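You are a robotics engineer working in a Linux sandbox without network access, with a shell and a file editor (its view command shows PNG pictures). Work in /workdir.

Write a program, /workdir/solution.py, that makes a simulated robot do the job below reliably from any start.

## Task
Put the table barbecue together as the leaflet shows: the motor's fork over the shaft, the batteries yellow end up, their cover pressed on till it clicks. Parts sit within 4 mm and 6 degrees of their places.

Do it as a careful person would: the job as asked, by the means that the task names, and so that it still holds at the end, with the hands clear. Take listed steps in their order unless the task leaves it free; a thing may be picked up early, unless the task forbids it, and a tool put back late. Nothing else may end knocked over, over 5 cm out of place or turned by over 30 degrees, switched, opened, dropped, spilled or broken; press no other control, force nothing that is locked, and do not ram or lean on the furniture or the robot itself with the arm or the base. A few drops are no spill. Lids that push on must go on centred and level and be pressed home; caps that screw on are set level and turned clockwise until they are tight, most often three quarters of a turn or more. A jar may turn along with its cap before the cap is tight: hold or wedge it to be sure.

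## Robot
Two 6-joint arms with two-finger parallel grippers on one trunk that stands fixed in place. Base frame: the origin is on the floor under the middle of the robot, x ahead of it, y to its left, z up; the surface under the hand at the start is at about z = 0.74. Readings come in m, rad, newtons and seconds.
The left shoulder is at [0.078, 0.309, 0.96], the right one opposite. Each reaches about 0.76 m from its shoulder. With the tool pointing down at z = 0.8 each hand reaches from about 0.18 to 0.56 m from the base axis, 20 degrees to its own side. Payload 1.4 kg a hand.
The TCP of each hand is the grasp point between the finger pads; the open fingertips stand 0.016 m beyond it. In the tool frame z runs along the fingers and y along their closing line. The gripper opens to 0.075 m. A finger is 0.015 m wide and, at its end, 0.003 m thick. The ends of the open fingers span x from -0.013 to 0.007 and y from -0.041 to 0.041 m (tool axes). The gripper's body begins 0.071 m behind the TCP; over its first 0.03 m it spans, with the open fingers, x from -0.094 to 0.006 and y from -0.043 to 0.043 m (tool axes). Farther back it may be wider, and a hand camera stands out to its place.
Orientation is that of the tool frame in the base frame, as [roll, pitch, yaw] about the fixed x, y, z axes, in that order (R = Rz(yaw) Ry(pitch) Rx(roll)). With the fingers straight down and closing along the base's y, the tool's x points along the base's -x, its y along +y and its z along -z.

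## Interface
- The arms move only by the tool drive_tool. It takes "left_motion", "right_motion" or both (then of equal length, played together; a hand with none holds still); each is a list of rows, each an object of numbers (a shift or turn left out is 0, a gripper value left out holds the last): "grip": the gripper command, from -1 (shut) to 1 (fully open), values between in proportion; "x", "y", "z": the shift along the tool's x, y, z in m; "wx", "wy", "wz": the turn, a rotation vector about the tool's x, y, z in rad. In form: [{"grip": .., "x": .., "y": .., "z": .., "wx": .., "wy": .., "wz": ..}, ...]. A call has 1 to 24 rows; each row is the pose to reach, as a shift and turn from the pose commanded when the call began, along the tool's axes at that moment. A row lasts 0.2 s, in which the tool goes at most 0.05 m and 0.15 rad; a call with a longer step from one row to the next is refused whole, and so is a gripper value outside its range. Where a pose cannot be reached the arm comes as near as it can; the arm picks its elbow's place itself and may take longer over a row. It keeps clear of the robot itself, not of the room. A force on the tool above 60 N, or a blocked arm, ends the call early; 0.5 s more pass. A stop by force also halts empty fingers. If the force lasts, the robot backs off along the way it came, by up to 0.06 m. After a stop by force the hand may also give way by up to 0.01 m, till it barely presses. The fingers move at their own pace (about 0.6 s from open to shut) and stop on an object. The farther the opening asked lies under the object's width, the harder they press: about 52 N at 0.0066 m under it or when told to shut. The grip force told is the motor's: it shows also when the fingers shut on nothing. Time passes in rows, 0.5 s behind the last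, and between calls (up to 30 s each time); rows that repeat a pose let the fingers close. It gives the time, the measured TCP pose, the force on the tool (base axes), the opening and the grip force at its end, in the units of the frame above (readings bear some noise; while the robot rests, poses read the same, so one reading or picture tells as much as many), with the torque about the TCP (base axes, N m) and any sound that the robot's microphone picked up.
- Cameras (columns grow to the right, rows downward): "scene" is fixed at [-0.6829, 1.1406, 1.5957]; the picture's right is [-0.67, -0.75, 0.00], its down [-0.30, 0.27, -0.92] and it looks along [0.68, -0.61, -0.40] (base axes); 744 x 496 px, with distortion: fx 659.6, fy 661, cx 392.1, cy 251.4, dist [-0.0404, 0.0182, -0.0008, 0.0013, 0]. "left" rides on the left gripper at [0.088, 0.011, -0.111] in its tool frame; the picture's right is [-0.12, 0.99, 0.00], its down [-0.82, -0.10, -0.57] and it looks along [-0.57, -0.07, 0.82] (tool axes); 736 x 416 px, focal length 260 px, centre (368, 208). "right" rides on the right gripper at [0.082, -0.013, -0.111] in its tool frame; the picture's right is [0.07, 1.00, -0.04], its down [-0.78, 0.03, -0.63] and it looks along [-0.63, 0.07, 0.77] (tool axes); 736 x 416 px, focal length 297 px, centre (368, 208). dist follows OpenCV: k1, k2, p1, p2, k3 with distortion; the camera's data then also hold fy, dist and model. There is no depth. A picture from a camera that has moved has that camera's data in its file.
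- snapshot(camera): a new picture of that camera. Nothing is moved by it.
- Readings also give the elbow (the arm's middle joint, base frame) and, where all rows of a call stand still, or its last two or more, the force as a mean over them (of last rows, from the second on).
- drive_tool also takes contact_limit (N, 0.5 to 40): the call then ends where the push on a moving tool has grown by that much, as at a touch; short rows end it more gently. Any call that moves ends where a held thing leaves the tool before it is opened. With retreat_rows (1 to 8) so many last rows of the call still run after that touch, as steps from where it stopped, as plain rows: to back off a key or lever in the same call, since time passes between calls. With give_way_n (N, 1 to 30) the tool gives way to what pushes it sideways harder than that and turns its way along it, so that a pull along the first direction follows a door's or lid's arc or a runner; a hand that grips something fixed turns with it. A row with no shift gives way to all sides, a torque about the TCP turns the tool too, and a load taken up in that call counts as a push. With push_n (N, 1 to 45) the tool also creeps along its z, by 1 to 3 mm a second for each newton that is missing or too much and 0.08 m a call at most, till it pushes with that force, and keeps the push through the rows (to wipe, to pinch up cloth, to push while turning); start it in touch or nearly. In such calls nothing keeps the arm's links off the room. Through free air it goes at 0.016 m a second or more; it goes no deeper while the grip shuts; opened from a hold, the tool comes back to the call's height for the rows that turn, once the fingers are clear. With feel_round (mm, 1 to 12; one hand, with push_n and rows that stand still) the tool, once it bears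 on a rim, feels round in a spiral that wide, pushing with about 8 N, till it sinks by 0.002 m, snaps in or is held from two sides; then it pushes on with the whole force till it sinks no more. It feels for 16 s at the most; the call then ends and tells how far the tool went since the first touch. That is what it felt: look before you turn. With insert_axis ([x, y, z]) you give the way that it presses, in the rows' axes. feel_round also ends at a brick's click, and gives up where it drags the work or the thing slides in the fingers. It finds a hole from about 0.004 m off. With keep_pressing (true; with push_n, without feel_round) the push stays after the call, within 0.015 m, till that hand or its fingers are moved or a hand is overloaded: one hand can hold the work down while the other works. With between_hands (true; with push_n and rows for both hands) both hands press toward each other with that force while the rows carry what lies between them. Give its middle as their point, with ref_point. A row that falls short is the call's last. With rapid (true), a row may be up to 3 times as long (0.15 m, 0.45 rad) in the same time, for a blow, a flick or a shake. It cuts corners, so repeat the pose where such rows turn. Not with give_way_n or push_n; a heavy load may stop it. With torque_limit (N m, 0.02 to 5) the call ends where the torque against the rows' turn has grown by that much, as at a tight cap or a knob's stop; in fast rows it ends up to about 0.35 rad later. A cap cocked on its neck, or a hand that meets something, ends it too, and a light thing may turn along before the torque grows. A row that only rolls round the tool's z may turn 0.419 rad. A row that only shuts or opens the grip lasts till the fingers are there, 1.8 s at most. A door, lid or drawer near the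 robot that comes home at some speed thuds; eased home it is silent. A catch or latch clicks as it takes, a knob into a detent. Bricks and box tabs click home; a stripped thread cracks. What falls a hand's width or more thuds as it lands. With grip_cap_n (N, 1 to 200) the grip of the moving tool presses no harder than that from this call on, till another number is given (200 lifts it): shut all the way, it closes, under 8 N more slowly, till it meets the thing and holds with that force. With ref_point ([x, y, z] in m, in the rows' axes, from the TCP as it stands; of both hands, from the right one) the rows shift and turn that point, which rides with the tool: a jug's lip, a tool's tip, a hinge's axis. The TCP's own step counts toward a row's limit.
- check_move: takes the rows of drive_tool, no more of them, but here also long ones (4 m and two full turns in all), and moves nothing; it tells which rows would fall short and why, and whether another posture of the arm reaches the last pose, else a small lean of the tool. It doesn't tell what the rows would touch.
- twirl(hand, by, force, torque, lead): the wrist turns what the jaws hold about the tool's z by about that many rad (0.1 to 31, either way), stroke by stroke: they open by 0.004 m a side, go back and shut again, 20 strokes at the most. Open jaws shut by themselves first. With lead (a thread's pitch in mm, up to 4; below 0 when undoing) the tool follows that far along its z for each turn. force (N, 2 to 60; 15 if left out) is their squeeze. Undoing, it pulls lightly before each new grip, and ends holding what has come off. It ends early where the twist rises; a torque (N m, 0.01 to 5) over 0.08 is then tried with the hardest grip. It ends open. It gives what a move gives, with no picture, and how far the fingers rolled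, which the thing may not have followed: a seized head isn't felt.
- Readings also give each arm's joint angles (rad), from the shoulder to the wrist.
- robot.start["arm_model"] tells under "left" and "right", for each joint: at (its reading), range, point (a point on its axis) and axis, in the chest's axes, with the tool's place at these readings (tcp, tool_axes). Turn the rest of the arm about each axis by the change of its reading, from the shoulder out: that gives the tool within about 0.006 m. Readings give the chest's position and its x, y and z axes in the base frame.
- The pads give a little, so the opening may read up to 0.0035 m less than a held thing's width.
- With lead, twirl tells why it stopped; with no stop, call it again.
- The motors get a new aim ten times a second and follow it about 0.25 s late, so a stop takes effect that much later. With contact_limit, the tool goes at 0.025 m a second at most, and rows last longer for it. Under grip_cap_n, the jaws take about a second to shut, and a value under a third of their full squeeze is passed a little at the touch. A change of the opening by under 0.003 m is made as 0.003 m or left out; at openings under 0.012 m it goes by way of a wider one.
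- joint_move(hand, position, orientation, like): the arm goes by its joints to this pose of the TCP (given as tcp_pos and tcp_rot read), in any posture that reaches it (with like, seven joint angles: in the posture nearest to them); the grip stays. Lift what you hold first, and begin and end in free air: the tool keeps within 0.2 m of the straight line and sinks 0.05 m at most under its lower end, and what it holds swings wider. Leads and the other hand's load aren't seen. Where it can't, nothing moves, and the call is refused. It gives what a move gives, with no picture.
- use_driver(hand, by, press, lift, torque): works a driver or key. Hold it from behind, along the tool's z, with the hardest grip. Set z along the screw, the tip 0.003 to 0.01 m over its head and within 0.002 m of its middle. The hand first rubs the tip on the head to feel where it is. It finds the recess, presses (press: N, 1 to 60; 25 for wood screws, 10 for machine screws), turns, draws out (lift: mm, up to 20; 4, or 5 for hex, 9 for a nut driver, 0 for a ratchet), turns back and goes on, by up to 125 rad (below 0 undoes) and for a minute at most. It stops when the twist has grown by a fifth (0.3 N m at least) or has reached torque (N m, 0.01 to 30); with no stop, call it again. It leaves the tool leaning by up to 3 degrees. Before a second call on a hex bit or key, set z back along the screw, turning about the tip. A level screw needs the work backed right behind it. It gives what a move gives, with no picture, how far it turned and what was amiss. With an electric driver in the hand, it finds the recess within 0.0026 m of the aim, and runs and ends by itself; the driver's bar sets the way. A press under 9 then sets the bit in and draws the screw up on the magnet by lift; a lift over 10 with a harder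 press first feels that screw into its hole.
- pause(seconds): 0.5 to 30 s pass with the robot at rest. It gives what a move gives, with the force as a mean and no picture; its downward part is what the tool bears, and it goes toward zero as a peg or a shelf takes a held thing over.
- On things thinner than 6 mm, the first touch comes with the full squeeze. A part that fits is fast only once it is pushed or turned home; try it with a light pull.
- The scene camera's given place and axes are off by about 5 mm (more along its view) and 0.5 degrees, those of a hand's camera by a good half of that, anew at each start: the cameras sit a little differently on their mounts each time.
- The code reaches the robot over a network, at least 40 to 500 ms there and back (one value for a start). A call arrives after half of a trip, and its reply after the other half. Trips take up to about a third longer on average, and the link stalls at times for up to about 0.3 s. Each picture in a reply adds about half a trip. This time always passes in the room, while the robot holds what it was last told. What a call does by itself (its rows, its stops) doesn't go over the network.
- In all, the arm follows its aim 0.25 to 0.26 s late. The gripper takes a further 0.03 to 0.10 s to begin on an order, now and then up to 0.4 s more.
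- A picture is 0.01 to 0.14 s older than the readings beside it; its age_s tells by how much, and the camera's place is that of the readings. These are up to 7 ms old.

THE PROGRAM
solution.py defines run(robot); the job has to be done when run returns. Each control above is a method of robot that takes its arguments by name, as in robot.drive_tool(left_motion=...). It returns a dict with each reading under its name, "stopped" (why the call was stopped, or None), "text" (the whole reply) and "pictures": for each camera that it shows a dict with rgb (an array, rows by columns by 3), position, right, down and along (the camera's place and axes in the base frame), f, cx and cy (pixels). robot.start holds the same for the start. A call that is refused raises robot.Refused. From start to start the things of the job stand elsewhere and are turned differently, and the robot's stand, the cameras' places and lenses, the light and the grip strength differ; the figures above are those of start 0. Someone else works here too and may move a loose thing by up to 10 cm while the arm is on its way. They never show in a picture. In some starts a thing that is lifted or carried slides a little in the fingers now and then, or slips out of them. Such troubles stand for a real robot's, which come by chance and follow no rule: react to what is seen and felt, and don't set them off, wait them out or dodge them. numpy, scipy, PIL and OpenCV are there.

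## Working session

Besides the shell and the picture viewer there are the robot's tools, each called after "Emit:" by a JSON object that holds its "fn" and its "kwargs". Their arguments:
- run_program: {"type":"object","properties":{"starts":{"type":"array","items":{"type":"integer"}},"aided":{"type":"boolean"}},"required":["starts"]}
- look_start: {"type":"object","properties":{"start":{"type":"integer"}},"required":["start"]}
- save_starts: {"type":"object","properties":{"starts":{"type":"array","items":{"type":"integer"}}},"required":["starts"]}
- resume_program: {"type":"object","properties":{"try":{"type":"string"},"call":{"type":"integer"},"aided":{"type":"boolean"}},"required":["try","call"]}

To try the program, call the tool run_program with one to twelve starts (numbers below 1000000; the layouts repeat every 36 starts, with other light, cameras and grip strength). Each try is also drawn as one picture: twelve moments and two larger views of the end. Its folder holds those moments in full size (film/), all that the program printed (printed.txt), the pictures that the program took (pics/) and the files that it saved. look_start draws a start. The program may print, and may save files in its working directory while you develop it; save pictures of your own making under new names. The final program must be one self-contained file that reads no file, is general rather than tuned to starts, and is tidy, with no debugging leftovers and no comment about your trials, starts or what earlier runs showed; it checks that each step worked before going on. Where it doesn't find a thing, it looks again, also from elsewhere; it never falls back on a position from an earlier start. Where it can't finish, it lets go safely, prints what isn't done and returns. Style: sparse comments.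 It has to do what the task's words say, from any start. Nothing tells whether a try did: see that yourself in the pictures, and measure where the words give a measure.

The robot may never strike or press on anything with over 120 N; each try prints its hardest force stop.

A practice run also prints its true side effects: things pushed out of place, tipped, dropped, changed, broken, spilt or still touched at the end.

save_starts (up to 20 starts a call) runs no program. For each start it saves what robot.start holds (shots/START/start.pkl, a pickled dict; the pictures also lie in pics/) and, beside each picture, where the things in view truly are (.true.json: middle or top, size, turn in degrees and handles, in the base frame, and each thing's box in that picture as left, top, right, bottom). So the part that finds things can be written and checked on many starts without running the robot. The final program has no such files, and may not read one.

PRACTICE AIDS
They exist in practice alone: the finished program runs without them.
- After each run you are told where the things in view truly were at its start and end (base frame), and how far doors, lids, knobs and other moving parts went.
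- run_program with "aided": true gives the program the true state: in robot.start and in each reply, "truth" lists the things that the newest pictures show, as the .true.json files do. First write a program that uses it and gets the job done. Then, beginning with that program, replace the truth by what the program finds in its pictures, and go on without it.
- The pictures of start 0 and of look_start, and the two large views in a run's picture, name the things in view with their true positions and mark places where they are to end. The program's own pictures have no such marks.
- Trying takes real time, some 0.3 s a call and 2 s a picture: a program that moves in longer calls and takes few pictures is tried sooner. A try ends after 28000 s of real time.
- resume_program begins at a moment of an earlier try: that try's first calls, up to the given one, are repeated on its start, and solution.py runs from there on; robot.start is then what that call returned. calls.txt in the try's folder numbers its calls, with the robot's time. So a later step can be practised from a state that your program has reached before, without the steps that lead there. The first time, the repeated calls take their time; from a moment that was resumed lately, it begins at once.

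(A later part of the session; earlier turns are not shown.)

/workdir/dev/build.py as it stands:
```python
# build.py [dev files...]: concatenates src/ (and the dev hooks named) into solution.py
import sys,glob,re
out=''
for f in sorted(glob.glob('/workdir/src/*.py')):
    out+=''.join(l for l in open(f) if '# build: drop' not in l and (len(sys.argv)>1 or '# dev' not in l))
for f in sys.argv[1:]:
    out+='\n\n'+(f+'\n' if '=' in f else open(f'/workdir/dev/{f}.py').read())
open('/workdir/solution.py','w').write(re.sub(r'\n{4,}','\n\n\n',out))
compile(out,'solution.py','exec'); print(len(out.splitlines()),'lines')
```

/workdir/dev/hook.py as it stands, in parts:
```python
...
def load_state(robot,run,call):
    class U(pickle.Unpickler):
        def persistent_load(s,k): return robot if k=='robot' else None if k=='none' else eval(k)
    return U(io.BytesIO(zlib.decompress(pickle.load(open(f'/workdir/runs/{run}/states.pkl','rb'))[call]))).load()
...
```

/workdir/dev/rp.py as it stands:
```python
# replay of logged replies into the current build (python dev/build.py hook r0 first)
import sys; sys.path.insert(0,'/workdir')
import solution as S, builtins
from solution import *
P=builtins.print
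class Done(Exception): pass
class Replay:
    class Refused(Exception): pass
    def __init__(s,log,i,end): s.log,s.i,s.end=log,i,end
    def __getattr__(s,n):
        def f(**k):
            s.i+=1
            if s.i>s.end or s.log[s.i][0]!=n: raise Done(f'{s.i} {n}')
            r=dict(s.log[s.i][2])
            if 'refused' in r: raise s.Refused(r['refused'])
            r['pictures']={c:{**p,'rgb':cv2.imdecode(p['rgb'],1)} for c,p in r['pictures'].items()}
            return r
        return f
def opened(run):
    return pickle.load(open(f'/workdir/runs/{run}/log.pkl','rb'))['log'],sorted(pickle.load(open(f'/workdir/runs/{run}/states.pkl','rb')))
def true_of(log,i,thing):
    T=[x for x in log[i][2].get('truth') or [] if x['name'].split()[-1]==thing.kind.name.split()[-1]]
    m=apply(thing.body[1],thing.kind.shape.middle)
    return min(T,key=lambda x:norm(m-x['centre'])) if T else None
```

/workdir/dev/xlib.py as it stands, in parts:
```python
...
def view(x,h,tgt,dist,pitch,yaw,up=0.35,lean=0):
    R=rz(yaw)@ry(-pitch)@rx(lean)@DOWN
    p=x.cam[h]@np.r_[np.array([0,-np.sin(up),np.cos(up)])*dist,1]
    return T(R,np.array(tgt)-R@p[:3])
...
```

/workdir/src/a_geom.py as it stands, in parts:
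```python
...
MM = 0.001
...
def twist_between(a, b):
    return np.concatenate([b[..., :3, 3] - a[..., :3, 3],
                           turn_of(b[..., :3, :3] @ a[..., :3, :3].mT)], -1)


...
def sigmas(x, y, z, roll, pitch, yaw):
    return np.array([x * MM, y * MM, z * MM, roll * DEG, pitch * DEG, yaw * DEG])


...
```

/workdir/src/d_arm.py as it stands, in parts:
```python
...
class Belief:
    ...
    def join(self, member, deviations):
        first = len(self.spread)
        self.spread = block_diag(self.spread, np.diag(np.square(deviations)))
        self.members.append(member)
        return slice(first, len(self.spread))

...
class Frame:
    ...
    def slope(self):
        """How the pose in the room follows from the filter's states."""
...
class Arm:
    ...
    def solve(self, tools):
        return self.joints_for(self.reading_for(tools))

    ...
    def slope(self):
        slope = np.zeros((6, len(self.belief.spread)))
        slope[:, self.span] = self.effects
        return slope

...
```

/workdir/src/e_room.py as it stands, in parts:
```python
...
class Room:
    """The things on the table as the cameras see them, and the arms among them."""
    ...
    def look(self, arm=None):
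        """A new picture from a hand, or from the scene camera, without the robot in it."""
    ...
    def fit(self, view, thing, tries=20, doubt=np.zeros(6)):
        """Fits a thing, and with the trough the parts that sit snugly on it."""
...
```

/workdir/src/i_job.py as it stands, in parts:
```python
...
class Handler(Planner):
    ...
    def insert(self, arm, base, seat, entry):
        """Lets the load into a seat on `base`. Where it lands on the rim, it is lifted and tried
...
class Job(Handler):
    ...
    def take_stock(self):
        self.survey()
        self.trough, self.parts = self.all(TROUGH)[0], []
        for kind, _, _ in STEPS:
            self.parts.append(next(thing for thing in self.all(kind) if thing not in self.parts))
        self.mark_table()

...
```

```bash
cd /workdir && cat > dev/ff.py <<'EOF'
# ff.py RUNGLOB: mount corrections over time, and free finger fits
import sys; sys.path.insert(0,'/workdir/dev')
from rp import *
for f in sorted(glob.glob(f'/workdir/runs/{sys.argv[1]}/states.pkl')):
    run=f.split('/')[3]; log,st=opened(run)
    J=[load_state(None,run,k) for k in (st[0],st[min(3,len(st)-1)],st[-1])]
    for a in (0,1):
        arm=J[0].arms[a]; o=[]
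        for j in J:
            A=j.arms[a]; o.append(str((twist_between(A.mount,A.camera.local)/sigmas(1,1,1,1,1,1)).round(1))+f'n{A.finger_views}')
        P(run[-3:],arm.side[0],*[' '.join(x.split()) for x in o])
EOF
python dev/ff.py '034*'; python dev/ff.py '032*'
```

```text
153 l [-1.7 -1.9 0.3 0.1 -0.2 0.1]n0 [-1.9 -1.8 0.1 0.1 -0.2 0.1]n0 [-2.8 -2.1 1.4 -0. -0. 0.2]n4
153 r [ 0.7 0.4 -0.3 -0. 0. -0.1]n0 [ 0.1 0.6 0.6 0.1 0.1 -0.2]n4 [ 0.1 0.5 0.5 0.1 0.1 -0.2]n4
154 l [ 1.3 1.6 -3.1 -0.1 0. 0. ]n0 [ 1.8 2.5 -5. -0. 0.1 -0. ]n4 [ 1.7 2.5 -5.1 -0. 0.2 0. ]n4
154 r [-0.3 1.6 0.8 -0.1 0. -0. ]n0 [-0.3 1.6 0.7 -0.1 0. -0. ]n0 [-1.4 1.1 2.9 -0.1 0.2 -0.2]n4
155 l [-3.3 -0.3 0.3 0. -0.2 0.1]n0 [-3.4 -0.3 0.4 0. -0.2 0.1]n0 [-3.6 -0.8 5. -0.1 -0.1 0. ]n4
155 r [-1.1 -2.3 -0.4 0. -0.1 0. ]n0 [-2.1 -1.9 2.2 0.2 0. -0. ]n4 [-2.1 -2. 1.9 0.2 0.1 0. ]n4
156 l [-0.5 -0.1 0.9 -0.1 0.1 -0. ]n0 [-0.2 -0.1 1.6 -0.1 0.1 -0. ]n0 [ 0.5 0.2 2.6 -0.2 0.4 -0.1]n4
156 r [-1.1 -1.7 0.3 0. -0. 0.1]n0 [-1.4 -1. 1.6 0.2 0.2 0. ]n4 [-1.4 -1.1 1.4 0.2 0.3 -0. ]n4
157 l [-6.2 11.8 0.6 0.7 0.1 -0.3]n0 [-5.9 8.8 -3. 0.8 -0.1 -0.4]n0 [-5.7 9.4 -2.8 0.8 -0.1 -0.4]n0
157 r [-0.5 -0.8 -0. 0. -0.2 -0.1]n0 [-1.9 -0.5 2.3 0.2 0.1 -0.1]n2 [-2.2 -0.5 2.5 0.2 0.1 -0.2]n4
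158 l [ 0.5 2.9 -0.1 -0.1 0.1 -0.1]n0 [ 0.6 3. 0.2 -0.1 0.1 -0.1]n0 [ 0.1 3.7 2. -0.4 0.5 0.2]n4
158 r [-2.3 0.6 0.3 0.1 0. 0. ]n0 [-3. 1.6 2.6 0.3 0.2 0.1]n4 [-3.1 1.6 2.4 0.2 0.3 0. ]n4
159 l [ 0.7 -0.4 -5.3 0.2 -0.1 -0. ]n0 [ 0.3 -0.4 -5.1 0.2 -0.1 -0. ]n0 [-1.1 -0.9 -0.3 0.2 0. 0. ]n4
159 r [-0.6 2. -0.1 -0.1 -0.2 0. ]n0 [-2.2 1.9 3.4 0.1 -0.1 -0.2]n4 [-2.2 1.7 3.3 0.1 -0.1 -0.2]n4
160 l [-0.8 1. -0. -0. -0.2 -0.2]n0 [-0.9 0.7 2.4 -0.1 -0. -0.2]n2 [-1. 0.9 2.1 -0.2 0.1 -0.1]n4
160 r [ 0.4 2.1 -2.3 -0. -0. 0.2]n0 [ 0.1 2. -2.8 0.1 0.2 -0. ]n3 [ 0.1 2. -2.9 0. 0.2 -0. ]n4
144 l [ 1.8 1.4 -0.5 -0.1 -0.1 0. ]n0 [ 1.8 1.4 -0.3 -0.1 -0.1 0. ]n0 [ 0.3 1.9 -0.7 -0.3 0.1 0.3]n4
144 r [ 2.2 1.5 -0.9 0.1 -0.1 -0. ]n0 [1.9 2.5 0.1 0.2 0.1 0. ]n4 [ 1.8 2.5 -0. 0.2 0.2 0.1]n4
145 l [-0.9 1.3 1.3 -0.1 -0. -0.1]n0 [-1. 1.3 1.2 -0.1 -0. -0.1]n0 [-1.5 1.1 2.5 -0.2 0.2 0.1]n4
145 r [ 3.1 1.1 -2.3 0.1 -0.2 0.1]n0 [ 3.6 0.5 -5. 0.2 -0.1 0. ]n4 [ 3.5 0.2 -5.3 0.1 -0.1 -0.1]n4
146 l [ 0.9 0.4 -2.8 -0. -0.1 -0.1]n0 [ 0.4 0.7 -2.2 -0.1 0.1 0.1]n2 [ 0.6 1. -2.2 -0.1 0. 0.3]n4
146 r [ 0.8 2.3 0.4 0. -0. -0.1]n0 [0.4 3.1 5.4 0.2 0.2 0.1]n3 [0.3 3.2 5.3 0.1 0.3 0.2]n4
147 l [ 1.6 1.3 1. -0.2 -0. -0. ]n0 [ 1.8 1.3 1.1 -0.2 -0. -0. ]n0 [ 1.3 1. 5.3 -0.5 0.1 0.3]n4
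147 r [ 5. 1.3 -3.5 -0.1 0. -0.1]n0 [ 5.7 2.2 -4.6 -0. 0.3 -0.1]n4 [ 5.8 2.2 -5. -0.1 0.3 -0. ]n4
148 l [-0.8 -1.3 -1. -0. 0.1 -0. ]n0 [-0.9 -1.3 -1. -0. 0.1 -0. ]n0 [-1.2 -0.8 -3.2 0. 0.4 0. ]n4
148 r [-2. -0.8 -0.3 0.1 -0.3 0.1]n0 [-2.8 -0.7 0.8 0.3 -0.2 -0.3]n4 [-2.8 -1. 0.7 0.3 -0.2 -0.4]n4
149 l [-2. 0.4 0.5 0.1 -0.1 -0. ]n0 [-2.7 0.1 4.3 0. -0. 0.1]n4 [-2.7 0.1 4.4 0. -0. 0.2]n4
149 r [-1.3 -0.4 -0.2 0.1 -0.1 -0.1]n0 [-1.4 -0.4 -0.2 0.1 -0.1 -0.1]n0 [-2.5 0.2 2.2 0.2 0.3 -0.1]n4
150 l [ 0.5 0.3 -1. 0.2 -0.1 -0.1]n0 [ 0. -0.1 2.1 0.1 0.1 -0.1]n4 [-0.2 -0. 1.8 0.1 0.3 -0.1]n4
150 r [-1.4 1.2 -2.1 -0.2 -0.1 -0.1]n0 [-1.5 1.2 -2. -0.2 -0.1 -0.1]n0 [-3.1 1.9 6.3 -0.3 0.4 -0. ]n4
152 l [ 1. -0.4 -0.4 -0.1 -0. 0. ]n0 [ 0.3 -1.7 1. -0.4 0. 0.2]n4 [ 0.1 -1.6 0.7 -0.3 0.2 0.2]n4
152 r [ 1.2 2.1 -0.1 -0. 0.2 -0. ]n0 [ 1.3 2.6 1.7 0. 0.2 -0. ]n2 [1.2 2.8 1.5 0. 0.3 0.1]n4
```

```bash
cd /workdir && cat src/f_find.py
```

```text
from e_room import *  # build: drop


# ---------------------------------------------------------------- the table from above

CELL, MAP_CORNER, MAP_SIZE = 0.004, np.array([0.05, -0.95]), (260, 450)


def cells(points):
    whole = np.rint((points[..., :2] - MAP_CORNER) / CELL).astype(np.int32)
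    return whole.clip(0, np.subtract(MAP_SIZE, 1))


def patch(image, points, value):
    cv2.fillConvexPoly(image, cv2.convexHull(cells(points)[:, ::-1].astype(np.int32)), value)


def least_on(image, poses, points):
    """For each pose, the map's least value under the points."""
    least = np.full(len(poses), np.inf)
    for point in points:
        least = np.minimum(least, image[tuple(cells(poses[:, :2, :3] @ point + poses[:, :2, 3]).T)])
    return least


def footprint(points, spacing=0.014):
    """The lowest of the points over each small square."""
    points = points[np.argsort(points[:, 2])]
    return points[np.unique(np.rint(points[:, :2] / spacing), axis=0, return_index=True)[1]]


# ---------------------------------------------------------------- finding things

KIT = (TROUGH, SPIT_RACK, GRATE, REST_RACK, LEAFLETS[0], MOTOR, GUARD, CRADLE, COVER, BATTERY, BATTERY)
LOOKOUTS = np.array([(-0.75, 0.1, -0.1, -0.12, 0, 0), (-0.65, 0.12, -0.1, -0.1, 0, 1.8),
                     (-0.35, 0.62, -0.75, -0.15, 0, 0), (-0.05, -0.03, 0.2, -0.08, 0, 0),
                     (0.3, 0.62, -0.75, -0.15, 0, 0), (0.85, 0.12, -0.1, -0.1, 0, -1.75)])


def distinct(poses, merits, shape, count):
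    """The best of the poses, leaving out those that are much like a better one."""
    poses, chosen = poses[np.argsort(-merits)], []
    while len(poses) and len(chosen) < count:
        chosen.append(poses[0].copy())
        poses = poses[norm(poses[:, :3, 3] - poses[0, :3, 3], axis=1)
                      + shape.extent * norm(poses[:, :3, :3] - poses[0, :3, :3], axis=(1, 2)) > 0.022]
    return np.array(chosen)


class Finder(Room):
    """Searches pictures for things whose places are not known."""

    def look_round(self, aside=0.0):
        """Pictures of the whole table, from both hands and the scene camera."""
        views = []
        for arm in self.arms:
            self.park(self.other(arm))
            mirror = np.sign(arm.foot[1])
            for angles in (LOOKOUTS + [0, 0, 0, 0, 0, aside]) * [mirror, 1, 1, 1, 1, mirror]:
                self.travel(arm, arm.links(angles)[2], None if arm.held else 0.004)
                views.append(self.look(arm))
        return views + [self.look()]

    def look_at(self, target, distance, sides=(0.8, -0.8)):
        """Pictures of a place from several sides, by the hand that is nearer or empty."""
        arm = min(self.arms, key=lambda one: norm(target - one.foot) + 0.2 * bool(one.held))
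        self.park(self.other(arm))
        radial = np.arctan2(*(target - arm.foot)[1::-1])
        return [self.visit(arm, target, radial + side, 1.0, distance) for side in sides]

    def unexplained(self, view, known):
        """The part of a picture that shows neither the robot nor one of the known things."""
        clear = self.restored(view).clear.copy()
        for thing in known:
            for hull in thing.kind.shape.hulls:
                view.blank(apply(thing.body[1], hull), 1)
        clear, view.clear = view.clear, clear
        return clear

    def places(self, kind, lie=np.eye(4), centre=(0, 0), radius=2.0, heights=0):
        """Batches of level poses all over the table or a part of it, close enough for a search."""
        step = np.interp(kind.shape.extent, (0.03, 0.15, 0.2), (0.006, 0.012, 0.016))
        period = kind.period if abs(lie[2, 2]) > 0.9 else 2 * np.pi
        yaws = np.linspace(0, period, int(period * kind.shape.extent / step / 1.2) + 1, endpoint=False)
        x, y, z = combinations(np.arange(0.13, 1, step), np.arange(-0.95, 0.95, step), heights)
        spots = shift(x, y, z + self.level)[(np.hypot(x - 0.06, np.abs(y) - 0.3) < 0.85)
                                            & (np.hypot(x - centre[0], y - centre[1]) < radius)]
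        for some in np.array_split(spots, len(spots) * len(yaws) // 40000 + 1):
            yield (some[:, None] @ pose(rz(yaws))).reshape(-1, 4, 4)

    def lying(self, lie):
        return pose(lie[:3, :3], lie[:3, 3] * self.scale)

    def landings(self, kind, centre, radius):
        """Poses that a fallen part may have come to rest in, on the table or on other things."""
        ground = np.zeros(MAP_SIZE, np.float32)
        hulls = [apply(thing.body[1], hull) for thing in self.things for hull in thing.kind.shape.hulls]
        for hull in sorted(hulls, key=lambda corners: corners[:, 2].max()):
            patch(ground, hull, hull[:, 2].max() - self.level)
        slopes = np.linspace(-1, 1, 41) ** 3 if kind.shape.extent > 0.1 else np.zeros(1)
        for lie in map(self.lying, kind.lies):
            for places in self.places(kind, lie, centre, radius):
                heights = np.full((len(places), len(slopes)), -1, np.float32)
                for point in footprint(apply(lie, kind.shape.probes * self.scale), 0.008):
                    under = ground[tuple(cells(apply(places, [point])[:, 0]).T)]
                    heights = np.maximum(heights, under[:, None] + np.float32(point[0] * slopes - point[2]))
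                best = (heights + 0.004 * np.abs(slopes)).argmin(1)
                rise = heights[np.arange(len(best)), best]
                propped = shift(z=rise) @ places @ pose(ry(np.arctan(slopes[best])))
                yield np.r_[places, propped[rise > 0.002]] @ lie

    def candidates(self, views, known, shape, batches, doubt, count):
        """The poses that the edges in the pictures speak for most, and how much."""
        masks = [self.unexplained(view, known) for view in views]

        def merits(poses):
            total, sight = sum(sweep(view, mask, shape, poses.reshape(-1, 4, 4), self.scale)
                               for view, mask in zip(views, masks))
            return (total / np.sqrt(sight + 0.7)).reshape(poses.shape[:-2])

        def net(poses):
            """Lines that run on past a thing's ends are not its edges."""
            beyond = merits(poses @ shift(2 * shape.extent * np.array([[1], [-1]])))
            return merits(poses) - 0.8 * beyond.max(0).clip(0)

        poses, rough = np.zeros((0, 4, 4)), []
        for batch in batches:
            rough = np.r_[rough, merits(batch)]
            best = np.argsort(-rough)[:8000]
            poses, rough = np.r_[poses, batch][best], rough[best]
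        poses = distinct(poses, net(poses), shape, 15 * count)
        for share in (2, 1):
            trials = nudged(poses[:, None], SCATTER[:40] * share * doubt)
            poses = trials[np.arange(len(poses)), merits(trials).argmax(1)]
        poses = distinct(poses, net(poses), shape, count)
        return zip(poses, net(poses))

    def trial_fit(self, view, shape, at, doubt, tries):
        """Fits a shape near a supposed pose, without believing anything yet."""
        slope = self.table.slope() - lever(at[:3, 3] - self.restored(view).eye) @ view.frame.slope()
        slope[:3, 0] -= at[:3, 3] - view.eye
        spread = slope @ self.belief.spread @ slope.T + np.diag(doubt ** 2)
        return fit_shape(view, shape, at, spread, self.scale, [t.body for t in self.things], tries)

    def appraise(self, views, shape, at, doubt, tries=20):
        """How well the best pictures bear out a supposed pose, and the pose as they have it."""
        probes = apply(at, shape.probes * self.scale)
        sizes = [view.shows(probes).mean() * view.f / norm(at[:3, 3] - view.eye) for view in views]
        fits = [self.trial_fit(views[k], shape, at, doubt, tries) for k in np.argsort(sizes)[-5:]]
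        weights = np.sqrt([fit.length for fit in fits])
        shares = weights * [fit.score for fit in fits] / (weights.sum() + 4)
        return shares.sum(), nudged(at, twist_between(at, fits[shares.argmax()].at) * (doubt > 0))

    def occupied(self, kind, at):
        """Whether a known thing of that kind already stands at the pose."""
        return any((kind.shape.distance(apply(inv(thing.at) @ at, kind.shape.probes), 0.01) < 0.006).mean() > 0.6
                   for thing in self.all(kind))

    def find(self, views, kind, shape, poses, fallen=False, likely=()):
        """The pose that is borne out best by all the pictures, with its score. The farther it is
        from the likely ones, the less that counts."""
        known, results = self.all(kind) if fallen else self.things, []
        doubt = np.repeat([0.002, 0.003 / shape.extent], 3) * [1, 1, fallen, fallen, fallen, 1]
        found = list(self.candidates(views, known, shape, poses, doubt, 20 if fallen else 10))
        for at, merit in found + [(at, found[0][1]) for at in likely]:
            score, at = self.appraise(views, shape, at, doubt)
            away = min((norm(at[:3, 3] - other[:3, 3]) for other in likely), default=0.15)
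            score = (score - 0.25 * (away - 0.15)) * (not self.occupied(kind, at))
            results.append((score + 0.3 * merit, score, at))
        self.results = results  # dev
        print('  find', kind.name, max(results, key=lambda r: r[0])[2][:3, 3] * 1000, np.array(sorted([r[:2] for r in results])[::-1][:4]).ravel(), np.array([r[1] for r in results[len(found):]]))  # dev
        return max(results, key=lambda result: result[0])[1:]

    def confirm(self, views, thing, tries=40):
        probes = apply(thing.body[1], thing.kind.shape.probes)
        shares = np.array([self.restored(view).shows(probes).mean() for view in views])
        views = [views[k] for k in np.argsort(-shares) if shares[k] > 0.4]
        views = [view for view in views if self.observe(view, thing, tries=tries)]
        self.mind_twins(views, thing)
        for part in self.things * (thing.kind in STOCK):
            if part.parent is thing:
                self.mind_offset(views[:8], part)
                print('  racked', part.kind.name, part.local[:3, 3] / MM / self.scale)  # dev

    def find_trough(self, views):
        """The arms' faults are not known yet, so each picture is searched by itself."""
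        fits = [(view, self.trial_fit(view, TROUGH.shape, at, PUSHED, 150)) for view in views
                for at, _ in self.candidates([view], [], TROUGH.shape,
                                             self.places(TROUGH, heights=(-0.03, 0, 0.03)), PUSHED / 3, 3)]
        view, fit = max(fits, key=lambda one: one[1].score * one[1].length / (one[1].length + 500))
        if fit.over(TROUGH.plain):
            at = pose(rz(yaw_of(fit.at)), (*fit.at[:2, 3], self.level))
            trough = self.add(TROUGH, at, STANDING + 8 * PUSHED)
            self.accept(view, trough, fit, *self.expect(view, trough))
            self.confirm(views, trough, 300)
        return fit.over(TROUGH.plain)

    def find_leaflet(self, views):
        """The leaflet's size is its own. A few sizes are searched for, then those near to each."""
        results = []
        for kinds in np.reshape(LEAFLETS, (3, 5)):
            at = self.find(views, kinds[2], kinds[2].shape, self.places(kinds[2]))[1]
            results += [(*self.appraise(views, kind.shape, at, PUSHED, 60), kind) for kind in kinds]
        score, at, kind = max(results, key=lambda result: result[0])
        print('  leaflet', np.array([r[0] for r in results]), at[:3, 3])  # dev
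        if score > kind.plain:
            self.add(kind, at, STANDING)
        return score > kind.plain

    def find_new(self, views, kind, fallen=False):
        if kind is TROUGH or kind in LEAFLETS:
            return self.find_trough(views) if kind is TROUGH else self.find_leaflet(views)
        shape = kind.shape.joined([(part.shape, shift(*np.multiply(place, MM)))
                                   for part, place, _ in STOCK.get(kind, ())])
        poses = self.landings(kind, (0, 0), 2) if fallen else self.places(kind)
        score, at = self.find(views, kind, shape, poses, fallen)
        if score < kind.plain - 0.04:
            return False
        thing = self.add(kind, at, STANDING + PUSHED + JOLTED * fallen)
        thing.fallen = fallen
        self.confirm(views, thing)
        return True

    def survey(self):
        """Finds the whole kit. Where a thing does not show, it looks again from elsewhere."""
        asides = [0.2, -0.2]
        views = self.look_round()
        for kind in KIT:
            while not (self.find_new(views, kind)
                       or not asides and len(kind.lies) > 1 and self.find_new(views, kind, True)):
                if not asides and kind in LEAFLETS:
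                    break
                if not asides:
                    raise Trouble(f"the {kind.name} is not to be found")
                note(f'again:{kind.name}')  # dev
                views = views[-13:] + self.look_round(asides.pop())

    def search(self, thing, likely):
        """Looks for a thing around where it was, and then all over the table."""
        group, kind = [t for t in self.things if t.rides_on(thing)], thing.kind
        shape, centre = self.whole(thing, [t for t in group if t is not thing]), thing.at[:3, 3]
        centre = np.r_[centre[:2], self.level + 0.03]
        for arm in self.arms:
            if arm.at[2, 3] < self.level + 0.2:
                self.travel(arm, self.within_reach(arm, shift(z=self.level + 0.21 - arm.at[2, 3]) @ arm.at))
        self.things = [t for t in self.things if t not in group]
        self.unknown = kind.shape.high[2] * (not thing.fallen)
        try:
            views = self.look_at(centre, 0.32, (0.8, 0, -0.8))
            for radius, margin in ((0.22, 0.08), (2, 0), (2, -0.04)):
                finds = []
                for fallen in {thing.fallen, thing.fallen or len(kind.lies) > 1}:
                    poses = (self.landings(kind, centre, min(radius, 0.6)) if fallen
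                             else self.places(kind, centre=centre, radius=radius))
                    finds.append((*self.find(views, kind, shape, poses, fallen, likely), fallen))
                score, at, fallen = max(finds, key=lambda found: found[0] - 0.1 * found[2])
                if score > kind.plain + margin:
                    thing.fallen = fallen
                    break
                views = views[:3] + self.look_round(0.2 * (len(views) > 3))
            else:
                raise Trouble(f"the {kind.name} is not to be found")
        finally:
            self.things, self.unknown = self.things + group, 0.0
        note(f'found{(twist_between(thing.at, at) / sigmas(1, 1, 1, 1, 1, 1)).round().astype(int)}')  # dev
        thing.attach(self.table, at, STANDING + PUSHED + 2 * JOLTED * thing.fallen)
        self.confirm(views, thing)
        if thing.fallen:
            thing.loosen(JOLTED)
            self.confirm(self.look_at(thing.at[:3, 3], 0.2), thing, 200)
        if kind in (SHAFT, SPIT):
            thing.local = thing.local @ pose(rx(-np.arctan2(*thing.at[2, 1:3])))
        elif kind is BATTERY and abs(thing.at[2, 2]) < 0.9:
            thing.local = thing.local @ pose(rz(np.arctan2(*thing.at[2, 1::-1])))
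```

```bash
cd /workdir && cat > /tmp/f2.py <<'EOF'
import sys; sys.path.insert(0,'/workdir/dev')
from rp import *
for f in sorted(glob.glob('/workdir/runs/03[24]*/states.pkl')):
    run=f.split('/')[3]; log,st=opened(run); last=load_state(None,run,st[-1])
    class R:
        start=dict(log[0][2]); start['pictures']={c:{**p,'rgb':cv2.imdecode(p['rgb'],1)} for c,p in start['pictures'].items()}
        def snapshot(s,camera): return s.start
    job=Job(R()); o=[]
    sc=[]; old=S.fit_shape
    def fs(*a,**k):
        F=old(*a,**k); sc.append(F.score); return F
    S.fit_shape=fs
    for a,arm in enumerate(job.arms):
        job.look(arm)
        o.append(f'{sc[-1]:.2f} '+' '.join(str((twist_between(last.arms[a].camera.local,arm.camera.local)/sigmas(1,1,1,1,1,1)).round(1)).split()))
    S.fit_shape=old
    P(run[-3:],*o)
EOF
python /tmp/f2.py
cat > /tmp/f3.py <<'EOF'
import sys; sys.path.insert(0,'/workdir/dev')
from rp import *
run=sys.argv[1]; log,st=opened(run)
R=Replay(log,0,st[0]); R.start=dict(log[0][2]); R.start['pictures']={c:{**p,'rgb':cv2.imdecode(p['rgb'],1)} for c,p in R.start['pictures'].items()}
job=Job(R); acc=Room.accept
def accept(s,view,frame,fit,slope,noise):
    sur=twist_between(frame.at,fit.at); b=[a.camera.local for a in s.arms]
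    Sx=slope@s.belief.spread@slope.T+noise; chi=sur@np.linalg.solve(Sx,sur)
    acc(s,view,frame,fit,slope,noise)
    d=max(norm(twist_between(x,a.camera.local)[:3]) for x,a in zip(b,s.arms))
    if d>0.0012 or chi>20: P(getattr(getattr(frame,'kind',0),'name','fingers'),getattr(view.frame.parent,'side','scene'),f'{fit.score:.2f}/{fit.length:.0f} chi {chi:.0f}',(sur/sigmas(1,1,1,1,1,1)).round(1),(twist_between(s.arms[0].mount,s.arms[0].camera.local)/MM)[:3].round(1),round(s.scale,4))
Room.accept=accept
job.take_stock()
EOF
python /tmp/f3.py 034_start157
```

```text
144 0.78 [ 0.2 -0.3 -0. 0.1 -0. -0.2] 0.77 [ 0.4 -0.5 -0.3 -0.1 -0.2 -0.1]
145 0.84 [ 0.3 -0.1 0. 0. -0.1 -0.1] 0.83 [-0.2 -0.2 0.1 -0.1 0.1 -0.1]
146 0.63 [ 0.2 -0.3 0. -0. -0. -0.2] 0.72 [ 0.3 -0.8 -0.3 -0.1 -0.2 -0.2]
147 0.76 [ 0.1 -0. -0.3 0.2 -0. -0.2] 0.82 [ 0.1 -0.1 0.2 0. -0.2 -0. ]
148 0.82 [ 0.4 -0.1 0.8 -0. -0.3 -0. ] 0.86 [ 0.1 0.2 -0.3 -0.1 0. 0.2]
149 0.83 [ 0.3 -0.2 -0.4 -0. -0. -0.1] 0.77 [ 0.5 -0.1 0.1 -0.1 -0.2 0. ]
150 0.78 [ 0.5 -0. -0.1 -0.1 -0.3 0.1] 0.82 [ 0.5 0.3 -0.3 0.1 -0.2 0.1]
152 0.72 [ 0.5 0.3 -0.3 0.2 -0.2 -0.1] 0.69 [ 0.4 -0.4 0.1 -0.1 -0.2 -0.1]
153 0.73 [ 0.5 -0.1 -0.4 0. -0. -0.1] 0.73 [ 0.5 0.1 -0.1 -0. -0.1 0.1]
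154 0.70 [ 0.6 -0.1 0.1 0.1 -0.1 -0. ] 0.67 [ 0.7 0.3 -0.6 0.1 -0.2 0.1]
155 0.77 [ 0.3 0.1 -0.4 0. -0. -0. ] 0.69 [ 0.3 -0.1 0.1 -0.1 -0.1 -0. ]
156 0.69 [ 0.7 0.4 -0.2 0.1 -0.2 0.1] 0.86 [ 0.6 -0.2 -0.2 -0.1 -0.2 -0. ]
157 0.80 [ 1.2 -10.1 6.3 -0.8 -0. 0.5] 0.75 [ 0.3 -0. -0.6 -0.1 -0.1 0.1]
158 0.70 [ 0.7 -0.2 0. 0.1 -0.3 -0.2] 0.67 [ 0.4 -0.4 0.4 -0.1 -0.3 -0. ]
159 0.86 [ 0.4 -0.3 -0.3 -0.1 -0.1 -0. ] 0.71 [ 0.3 0.1 -0.3 -0. 0. 0.1]
160 0.83 [ 0.3 0.1 -0.2 0.1 -0. 0. ] 0.72 [ 0.4 -0.3 -0.5 -0.1 -0.2 -0.1]
trough right 0.50/1719 chi 2 [-0.8 -2.   0.5 -0.7 -0.5 -0.1] [0.1 1.8 1.5] 1.0185
trough left 0.54/1452 chi 12 [-4.6 11.1  5.1 -0.1 -1.5 -0.7] [-4.4  3.7  1.1] 1.0195
trough left 0.57/1723 chi 4 [ 2.  -3.1  3.1 -0.   0.3 -0. ] [-5.5  4.4  2.1] 1.0194
rack of the spits left 0.70/1297 chi 32 [-3.8 -1.   9.5  0.4 -2.1  0.3] [-4.7 10.   1.6] 1.0211
grate right 0.38/1585 chi 6 [ 9.5  1.7  1.5 -0.1 -0.   0. ] [-5.  11.1  0.2] 1.0207
```

```bash
cd /workdir && sed -i 's/^job.take_stock()/class R0:\n    def snapshot(s,camera): return R.start\njob.robot=R0()\nfor a in job.arms: job.look(a)\njob.robot=R\njob.take_stock()\nP([(a.faults\/FAULTS).round(1) for a in job.arms]);print=P\nfor t in job.things:\n    T=[x for i in range(st[0]) for x in [true_of(log,i,t)] if x]\n    if T and t.kind not in STOCK and t.kind is not SPIT: m=apply(t.body[1],t.kind.shape.middle); P(t.kind.name,min([(m-x["centre"])\/MM for x in T],key=norm).round(0),end=";")/; s/chi>20/chi>10/' /tmp/f3.py && python /tmp/f3.py 034_start157
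```

```text
fingers left 0.80/631 chi 4 [-4.9  0.9  3.4 -0.   0.3  0.1] [-4.5 -0.7  3.5] 1.0
fingers right 0.75/586 chi 1 [-1.7  0.6  2.   0.2 -0.1 -0.2] [-4.5 -0.7  3.5] 1.0
trough left 0.54/1431 chi 13 [-4.1  1.1  6.1 -0.4 -1.5 -0.9] [-4.8 -0.4  3.4] 1.0175
grate left 0.45/1658 chi 15 [-7.3 -0.8  1.3 -0.  -0.1 -0.3] [-5.1 -0.2  3.3] 1.02
[array([-1. , -0.6,  1.2,  1.1,  1.2,  1.4, -0.8,  0.2, -0.3, -0. , -0. , -1.6,  0.1,  0.8,  0.4,  0. , -0.3, -0.6, -0.1, -0.2, -1.6, -1. ,  2.4,  0.1,  0.7,  1.1, -0.3, -0.1, -0. , -0.1,  0.3, -0.5]), array([-0.3,  0.5, -0.2,  0. ,  1.3,  1.6, -0.4, -0.1,  0.3, -0.1,  0. , -0.3,  0.3,  0.4,  1.1, -0. ,  0.6, -0.1, -0.2, -0.2, -1.9,  0.3, -0.1, -0.1, -0. , -0.6,  0. ,  0. , -0. ,  0. , -0. ,  0. ])]
trough [ 1. -0.  1.];grate [-0.  0. -0.];spit rest [1. 3. 0.];spit rest [1. 3. 0.];motor [2. 0. 0.];cog guard [2. 1. 0.];worm shaft [ 0. -1.  0.];battery cover [3. 1. 1.];battery [ 2.  1. -0.];battery [ 2.  1. -0.];
```

```bash
cd /workdir && cat src/g_plan.py
```

```text
from f_find import *  # build: drop


# ---------------------------------------------------------------- planning

REGRIP_COST, DRAG_COST, PULL_COST, HOPELESS_COST = 2.5, 2.0, 4.6, 9.0


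class Planner(Finder):
    """Chooses grips, places to set parts down, and where the trough has to stand."""

    def grips(self, kind):
        holds = kind.holds
        return pose(holds.axes, holds.points * self.scale - PAD * holds.axes[..., 2])

    def opening(self, kind, hold):
        width = kind.holds.widths[hold] * self.scale
        return np.clip(WIDEST, width + 0.009, width + 2 * kind.play)

    def lift(self, thing):
        """How far a part has to be raised to come free."""
        kind = thing.kind
        return 0.008 + (kind.entry if thing.rides_on(self.trough) or thing.fallen else kind.lift)

    def seat_on_trough(self, step):
        _, place, yaw = STEPS[step]
        return pose(rz(yaw * DEG), np.multiply(place, MM * self.scale))

    def riders(self):
        """The trough and all that is on it."""
        return [thing for thing in self.things if thing.rides_on(self.trough)]

    # grips

    def strain(self, arm, tools, rise, rough=False):
        """What it costs to come near the arm's limits at the poses and `rise` above them."""
        solve = arm.joints_for if rough else arm.solve
        spare = np.minimum(solve(tools)[1], solve(shift(z=rise) @ tools)[1]) - 0.03 * rough
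        return np.where(spare > 0.025, 8 * (0.25 - spare).clip(0), np.inf)

    def pick_costs(self, arm, thing, at=None, ignore=()):
        """For each hold, the cost of taking the thing by it, and the best of its like turns."""
        kind, real = thing.kind, at is None
        tools = (thing.at if real else at) @ kind.turns[:, None] @ self.grips(kind)
        distinct, first, back = np.unique(tools.reshape(-1, 16).round(5) + 0, True, True, axis=0)
        distinct = distinct.reshape(-1, 4, 4)
        lift = self.lift(thing) if real else 0.018
        costs = self.strain(arm, distinct, lift)
        for tool in thing.tried * real:
            costs += 2 * np.exp(-norm(twist_between(tool, distinct) * np.repeat([50, 4], 3), axis=1) ** 2)
        holds = first % tools.shape[1]
        widths = kind.holds.widths[holds] * self.scale
        for width in np.unique(widths[np.isfinite(costs)]):
            some = np.isfinite(costs) & (widths == width)
            there = distinct[some]
            angles = arm.solve(np.array([there, there @ shift(z=-0.04), shift(z=lift) @ there]))[0]
            gaps = self.clearance(arm, angles, self.opening(kind, holds[some][0]),
                                  ignore=ignore if real else [thing]).min(0)
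            if real:
                shut = self.clearance(arm, angles[0], width + 0.004, ignore=[thing, *ignore])
                gaps = np.minimum(gaps, shut + 0.001)
            tight = 500 * max(0, width + 0.009 - WIDEST)
            costs[some] += tight + np.where(gaps > 0.002, 100 * (0.004 - gaps).clip(0), np.inf)
        costs = costs[back].reshape(tools.shape[:2]) + kind.turn_costs[:, None]
        return costs.min(0), costs.argmin(0)

    def taking(self, thing):
        return min((self.pick_costs(arm, thing)[0] + thing.kind.holds.costs).min() for arm in self.arms)

    def room_costs(self, arm, step):
        """For each hold, the cost of its own, and none but if the hand has room at the seat."""
        kind, size = STEPS[step][0], pose(np.eye(3) * self.scale)
        bodies = [self.trough.body] + [(STEPS[k][0].shape, self.trough.at @ self.seat_on_trough(k) @ size)
                                       for k in range(step)]
        tools = self.trough.at @ self.seat_on_trough(step) @ self.grips(kind)
        costs = kind.holds.costs.copy()
        for width in np.unique(kind.holds.widths):
            some, balls = kind.holds.widths == width, arm.hand_balls(width * self.scale + 0.004)
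            radii = balls[:, 3] + 0.005 * (balls[:, 3] > 0.008)
            gaps = self.gap(apply(tools[some], balls[:, :3]), radii, bodies)
            costs[some] += np.where(gaps > -0.003, 500 * (0.001 - gaps).clip(0), np.inf)
        return costs

    def seat_costs(self, arm, step):
        kind = STEPS[step][0]
        tools = self.trough.at @ self.seat_on_trough(step) @ self.grips(kind)
        costs = self.room_costs(arm, step) + self.strain(arm, tools, kind.entry + 0.02)
        some = np.isfinite(costs)
        if some.any():
            gaps = self.clearance(arm, arm.solve(tools[some])[0], 0.03,
                                  ignore=self.riders() + [self.parts[step]])
            costs[some] += np.where(gaps > 0.008, 0, np.inf)
        return costs

    def plan_direct(self, step):
        """The cheapest arm, hold and like turn that bring a step's part to its seat in one go."""
        plans = []
        for arm in self.arms:
            costs, turns = self.pick_costs(arm, self.parts[step])
            costs += self.seat_costs(arm, step)
            plans.append((costs.min(), arm, costs.argmin(), turns[costs.argmin()]))
        return min(plans, key=lambda plan: plan[0])

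    # the table from above

    def free_map(self, bodies, above=0.0):
        """Each cell's distance from the bodies' parts that stand higher than `above`."""
        free = np.ones(MAP_SIZE, np.uint8)
        for shape, placement in bodies:
            for hull in shape.hulls:
                corners = apply(placement, hull)
                if corners[:, 2].max() > self.level + above:
                    patch(free, corners, 0)
        return cv2.distanceTransform(free, cv2.DIST_L2, 5).clip(0, 100) * CELL

    def mark_table(self):
        """The table is trusted only as far as things stand on it."""
        area = np.zeros(MAP_SIZE, np.uint8)
        patch(area, np.concatenate([apply(thing.body[1], thing.kind.shape.corners)
                                    for thing in self.things if thing.parent is self.table]), 1)
        self.inland = cv2.distanceTransform(area, cv2.DIST_L2, 5) * CELL

    def free_spots(self, thing, lie, keep_off=()):
        """Poses on the table where the thing has room, and a cost for tight ones."""
        period = thing.kind.period if abs(lie[2, 2]) > 0.9 else 2 * np.pi
        x, y, yaw = combinations(np.arange(0.2, 0.72, 0.025), np.arange(-0.75, 0.5, 0.025),
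                                 np.arange(0, period - DEG, 30 * DEG))
        spots = pose(rz(yaw), np.c_[x, y, 0 * x + self.level])
        bodies = [t.body for t in self.things if t is not thing] + list(keep_off)
        outline = footprint(apply(lie, thing.kind.shape.probes) * self.scale)
        room = least_on(self.free_map(bodies), spots, outline)
        good = (room > 0.018) & (least_on(self.inland, spots, outline) > 0.003)
        return spots[good] @ self.lying(lie), 40 * (0.045 - room[good]).clip(0)

    def stopovers(self, thing, picks, seats, keep_off):
        """Batches of spots to set a part down at, with their costs: first those from which it may
        go straight on, and for a fallen part then roomy ones, to turn it over in."""
        kind, grips = thing.kind, self.grips(thing.kind)
        spots, crowded = self.free_spots(thing, kind.lies[0], keep_off)

        def cheapest(arm, costs):
            holds = [k for k in np.lexsort((costs, ~kind.holds.usual)) if np.isfinite(costs[k])][:40]
            turns = kind.turns[kind.turn_costs == 0]
            tools = (turns[::len(turns) // 6 or 1, None] @ grips[holds]).reshape(-1, 4, 4)
            return (self.strain(arm, spots[:, None] @ tools, 0.02, rough=True)
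                    + np.resize(costs[holds], len(tools))).min(1, initial=np.inf)

        rough = (np.minimum(*map(cheapest, self.arms, picks + kind.holds.costs))
                 + np.minimum(*map(cheapest, self.arms, seats))
                 + crowded + norm(spots[:, :3, 3] - thing.at[:3, 3], axis=1))
        order = np.argsort(rough)[:min(60, np.isfinite(rough).sum())]
        for first in range(0, len(order), 10):
            yield [(spots[k], crowded[k]) for k in order[first:first + 10]]
        roomy = []
        for lie, arm in product(kind.lies * int(thing.fallen), self.arms):
            spots, crowded = self.free_spots(thing, lie, keep_off)
            order = np.argsort(crowded + 5 * np.abs(norm((spots[:, :3, 3] - arm.foot)[:, :2], axis=1) - 0.36)
                               + np.abs(spots[:, 1, 3]))
            firsts = np.unique(spots[order, :3, :3].round(3) + 0, True, axis=0)[1]
            roomy += [(spots[k], crowded[k]) for k in order[firsts]]
        if roomy:
            yield roomy

    def plan_shift(self, step, keep_off=()):
        """Where to set a step's part down on the cheapest way to its seat: arm, hold, turn, spot."""
        thing, kind = self.parts[step], STEPS[step][0]
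        picks, likes = np.swapaxes([self.pick_costs(arm, thing) for arm in self.arms], 0, 1)
        seats = np.array([kind.holds.costs if keep_off else self.seat_costs(arm, step) for arm in self.arms])
        for batch in self.stopovers(thing, picks, seats, keep_off):
            spots, crowded = zip(*batch)
            there, turns = np.moveaxis([[self.pick_costs(arm, thing, spot) for arm in self.arms]
                                        for spot in spots], 2, 0)
            to_go = seats
            for _ in range(1 + 3 * thing.fallen):
                onward = (there + to_go).min((1, 2)) + crowded + REGRIP_COST
                costs = there + kind.holds.costs + onward[:, None, None]
                to_go = np.minimum(seats, costs.min(0))
            if np.isfinite(costs + picks).any():
                best = spot, side, hold = np.unravel_index((costs + picks).argmin(), costs.shape)
                return self.arms[side], hold, int(likes[side, hold]), spots[spot] @ kind.turns[int(turns[best])]
        return None

    def plan_press(self, step):
        """An arm, and where its fingertips go on the top of a seated part, in the trough's axes."""
        heading, pitch = combinations(np.arange(0, 360, 15) * DEG, np.arange(0, 25, 5) * DEG)
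        touches = (self.seat_on_trough(step) @ shift(z=STEPS[step][0].shape.high[2] * self.scale)
                   @ pose(rz(heading) @ ry(-pitch) @ DOWN) @ shift(z=-0.015))
        tools, plans = self.trough.at @ touches, []
        for arm in self.arms:
            gaps = self.clearance(arm, arm.solve(tools)[0], 0.024, ignore=[self.parts[step]])
            costs = (self.strain(arm, tools, 0.03) + 8 * pitch + np.abs(np.sin(heading))
                     + np.where(gaps > 0.002, 0, np.inf))
            plans.append((costs.min(), arm, touches[costs.argmin()]))
        return min(plans, key=lambda plan: plan[0])

    def plan_pull(self, thing):
        """How to draw a far part nearer under a fingertip, which is best hooked over its far
        edge: the arm, its pose and the way."""
        shape, placement = thing.body
        corners = apply(placement, shape.corners)
        top = np.r_[apply(placement, shape.middle)[:2], corners[:, 2].max()]
        arm = min(self.arms, key=lambda one: norm(top - one.foot))
        if thing.parent is not self.table or norm(top - arm.foot) < 0.57:
            return None
        radial = np.arctan2(*(top - arm.foot)[1::-1])
        line = top + np.outer(np.arange(60) * MM, rz(radial)[:, 0])
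        edge = (shape.depth(apply(inv(placement), line[:50] - 0.002 * UP)) > 0).sum()
        heading, pitch, roll, out = combinations(radial + np.arange(-30, 31, 10) * DEG, np.arange(30, 81, 5) * DEG,
                                                 np.array([-90, -60, -30, 30, 60, 90]) * DEG, (4, edge + 2, edge + 8))
        axes = rz(heading) @ ry(-pitch) @ DOWN @ rz(roll)
        tips = finger_sections()[0] * MM + [0, WIDEST / 2, 0]
        tips = np.r_[tips, tips * [1, -1, 1]] @ axes.mT
        low = tips[..., 2:] < tips[..., 2:].min(1, keepdims=True) + MM
        tools = pose(axes, line[out.astype(int)] - (tips * low).sum(1) / low.sum(1))

        def costs(tools):
            gaps = self.clearance(arm, arm.solve(tools)[0], WIDEST, ignore=[thing])
            return self.strain(arm, shift(z=-0.006) @ tools, 0.02) + np.where(gaps > 0.009, 0, np.inf)

        first = (costs(tools) + 4 * tools[:, 2, 2] + 3 * np.abs(np.cos(roll))
                 + 3 * (out < edge) + (out < edge + 8))
        tools, first = tools[np.isfinite(first)], first[np.isfinite(first)]
        room = self.free_map([t.body for t in self.things if t is not thing])
        outline, plans = footprint(corners - top), []
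        for angle in radial + np.arange(-60, 61, 20) * DEG if len(tools) else ():
            ways, worst = np.outer(np.arange(11) * -0.015, rz(angle)[:, 0]), 0
            gaps = least_on(room, pose(position=top + ways), outline)
            for way, gap in zip(ways[1:], gaps[1:]):
                worst = np.maximum(worst, first + costs(shift(*way) @ tools))
                if gap < min(0.02, gaps[0] - 0.003) or np.isinf(worst).all():
                    break
                if norm(way) > 0.02:
                    taking = self.pick_costs(arm, thing, shift(*way) @ thing.at)[0] + thing.kind.holds.costs
                    cost = worst.min() + min(taking.min(), HOPELESS_COST) + 10 * norm(top + way - arm.foot)
                    plans.append((cost + 6 * norm(way), arm, tools[worst.argmin()], way))
        return min(plans, key=lambda plan: plan[0])[1:] if plans else None

    # the trough's place

    def stand_costs(self, stands, steps, rough):
        """For each pose of the trough, what the steps would cost. The first has to be possible."""
        total = np.zeros(len(stands))
        for step, holds in steps:
            kind, alive = STEPS[step][0], np.isfinite(total)
            best = np.full(alive.sum(), np.inf if step == steps[0][0] else HOPELESS_COST)
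            for arm, costs in zip(self.arms, holds):
                for hold in np.nonzero(np.isfinite(costs) & kind.holds.usual)[0]:
                    open_to = best > costs[hold]
                    if open_to.any():
                        tools = stands[alive][open_to] @ (self.seat_on_trough(step) @ self.grips(kind)[hold])
                        cost = costs[hold] + self.strain(arm, tools, kind.entry + 0.025, rough)
                        rear = apply(tools, [arm.mount[:3, 3], (-0.08, 0, -0.08)])
                        cost[rear[..., 0].min(1) < 0.19] = np.inf
                        best[open_to] = np.minimum(best[open_to], cost)
            total[alive] += best
            total[total > total.min() + 16] = np.inf
        return total

    def overhang_costs(self, stands, things):
        """What it costs that the finished barbecue would come near tall things or the robot."""
        outline = footprint(np.concatenate([apply(self.seat_on_trough(step), kind.shape.probes * self.scale)
                                            for step, (kind, _, _) in enumerate(STEPS)]), 0.02)
        room = self.free_map([thing.body for thing in things] + [(TRUNK, np.eye(4))], 0.11)
        return 400 * (0.04 - least_on(room, stands, outline)).clip(0)

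    def rehearse(self, stand, steps):
        """What the steps would cost with the trough at one pose, minding all that is in the way."""
        before, total = [(thing.parent, thing.local) for thing in self.things], 0
        self.trough.local = inv(self.table.at) @ stand
        for step in steps:
            thing = self.parts[step]
            picks = np.array([self.pick_costs(arm, thing)[0] for arm in self.arms])
            seats = np.array([self.seat_costs(arm, step) for arm in self.arms])
            regrip = REGRIP_COST if thing.parent is self.table else np.inf
            total += min((picks + seats).min(), min(picks.min() + regrip, 2 * HOPELESS_COST)
                         + min(seats.min(), 2 * HOPELESS_COST)) * (1 + (step == steps[0]))
            thing.parent, thing.local = self.trough, self.seat_on_trough(step)
        for thing, (parent, local) in zip(self.things, before):
            thing.parent, thing.local = parent, local
        return total

    def plan_drag(self, steps, reluctance):
        """The trough's way to the best place for the steps, and the small parts that bar it."""
        here, riders = self.trough.at, self.riders()
        grid = [here[0, 3] + np.arange(-30, 8) * 0.018, here[1, 3] + np.arange(-14, 15) * 0.018,
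                yaw_of(here) + np.arange(-20, 21) * 9 * DEG]
        x, y, yaw = combinations(*grid)
        number = np.arange(len(x)).reshape([len(g) for g in grid])
        stands, start = pose(rz(yaw), np.c_[x, y, 0 * x + here[2, 3]]), number[30, 14, 20]

        outline = footprint(np.concatenate([apply(inv(here) @ t.body[1], t.kind.shape.probes)
                                            for t in riders] + [TROUGH_FLOOR * self.scale]))
        tiers = np.array([0, 0.036, 0.053, 0.075])
        tier = np.searchsorted(tiers, outline[:, 2] - 0.005).clip(1) - 1
        near = np.nonzero((least_on(self.inland, stands, outline[tier == 0]) > 0.012)
                          | (norm(stands[:, :3, 3] - here[:3, 3], axis=1) < 0.04)
                          & (np.abs(yaw - yaw[start]) < 10 * DEG))[0]

        def gaps(things, tiers):
            least, bodies = np.zeros(len(stands)), [thing.body for thing in things]
            least[near] = np.min([least_on(self.free_map(bodies, above), stands[near], outline[tier == k])
                                  for k, above in enumerate(tiers)], 0)
            return least

        rest = [t for t in self.things if t not in riders and t.rides_on(self.table)]
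        small = [t for t in rest if t.kind in (MOTOR, BATTERY, COVER)]
        groups = [[t for t in rest if t not in small]] + [[t] for t in small]
        passing = np.array([gaps(group, tiers) for group in groups])
        beside = np.array([gaps([t for t in group if t in self.parts], 0 * tiers) for group in groups])
        crowded = 60 * (0.03 - beside).clip(0) + 4 * (beside < 0.005)
        crowded[0] /= 4

        moves = np.array([m for m in product((-1, 0, 1), repeat=3) if any(m)])
        inner = np.intersect1d(number[1:-1, 1:-1, 1:-1], near)
        tails = np.repeat(inner, len(moves))
        heads = tails + np.tile(moves @ number.strides // number.itemsize, len(inner))
        lengths = np.tile(norm(moves * [0.018, 0.018, 0.025], axis=1), len(inner))
        ways = []
        for stays in product((True, False), repeat=len(small)):
            stays = np.array([True, *stays])
            gap = passing[stays].min(0)
            free = gap[heads] > min(0.009, gap[start] - 0.002)
            weights = lengths * (2 + 500 * (0.025 - gap[heads]).clip(0))
            graph = csr_matrix((weights[free], (tails[free], heads[free])), (len(x), len(x)))
            cost, before = dijkstra(graph, indices=start, return_predecessors=True)
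            cost += reluctance * (cost > 0) + REGRIP_COST * (~stays).sum() + crowded[stays].sum(0)
            ways.append((cost, before, [t for t, stay in zip(small, stays[1:]) if not stay]))

        holds = []
        for step in steps:
            regrip = REGRIP_COST if self.parts[step].parent is self.table else np.inf
            holds.append((step, [self.room_costs(arm, step) + np.minimum(
                self.pick_costs(arm, self.parts[step], ignore=riders)[0], regrip) for arm in self.arms]))
        way = np.min([cost for cost, _, _ in ways], 0)
        goals = np.nonzero(np.isfinite(way))[0]
        way[goals] += self.overhang_costs(stands[goals], rest) * (steps != [0])
        for rough in (True, False):
            total = way[goals] + self.stand_costs(stands[goals], holds, rough)
            goals = goals[np.argsort(total)[:min(200, np.isfinite(total).sum())]]
        trials = [start]
        for goal in goals:
            apart = norm(twist_between(stands[goal], stands[trials]) * np.repeat([1, 0.12], 3), axis=1)
            if len(trials) < 10 and apart.min() > 0.005 * len(trials):
                trials.append(goal)
        path = [min(trials, key=lambda goal: way[goal] + self.rehearse(stands[goal], steps))]
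        _, before, barring = min(ways, key=lambda one: one[0][path[0]])
        while path[-1] != start:
            path.append(before[path[-1]])
        corners = np.c_[x, y, yaw][path[::-1]]
        corners[1:-1] = (corners[:-2] + 2 * corners[1:-1] + corners[2:]) / 4
        return pose(rz(corners[:, 2]), np.insert(corners[:, :2], 2, here[2, 3], 1)), barring

    def plan_trough_grip(self, path):
        """The arm and hold that take the trough farthest along its way."""
        grips, riders, plans = self.grips(TROUGH), self.riders(), []
        for arm in self.arms:
            costs = self.pick_costs(arm, self.trough)[0] + TROUGH.holds.costs
            for hold in np.nonzero(np.isfinite(costs))[0]:
                angles, spare = arm.solve(path @ grips[hold])
                free = (spare > 0.025) & (self.clearance(arm, angles, 0.02, ignore=riders) > 0.012)
                reach = np.cumprod(free).sum()
                while 1 < reach < len(path) and spare[reach - 1] < 0.12:
                    reach -= 1
                cost = costs[hold] + 4 * (0.25 - spare[reach - 1]).clip(0)
                plans.append((cost - 0.6 * reach - 3 * (reach == len(path)), arm, hold, reach))
        plans = [plan for plan in plans if plan[3] > 1]
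        return min(plans, key=lambda plan: plan[0])[1:] if plans else None
```

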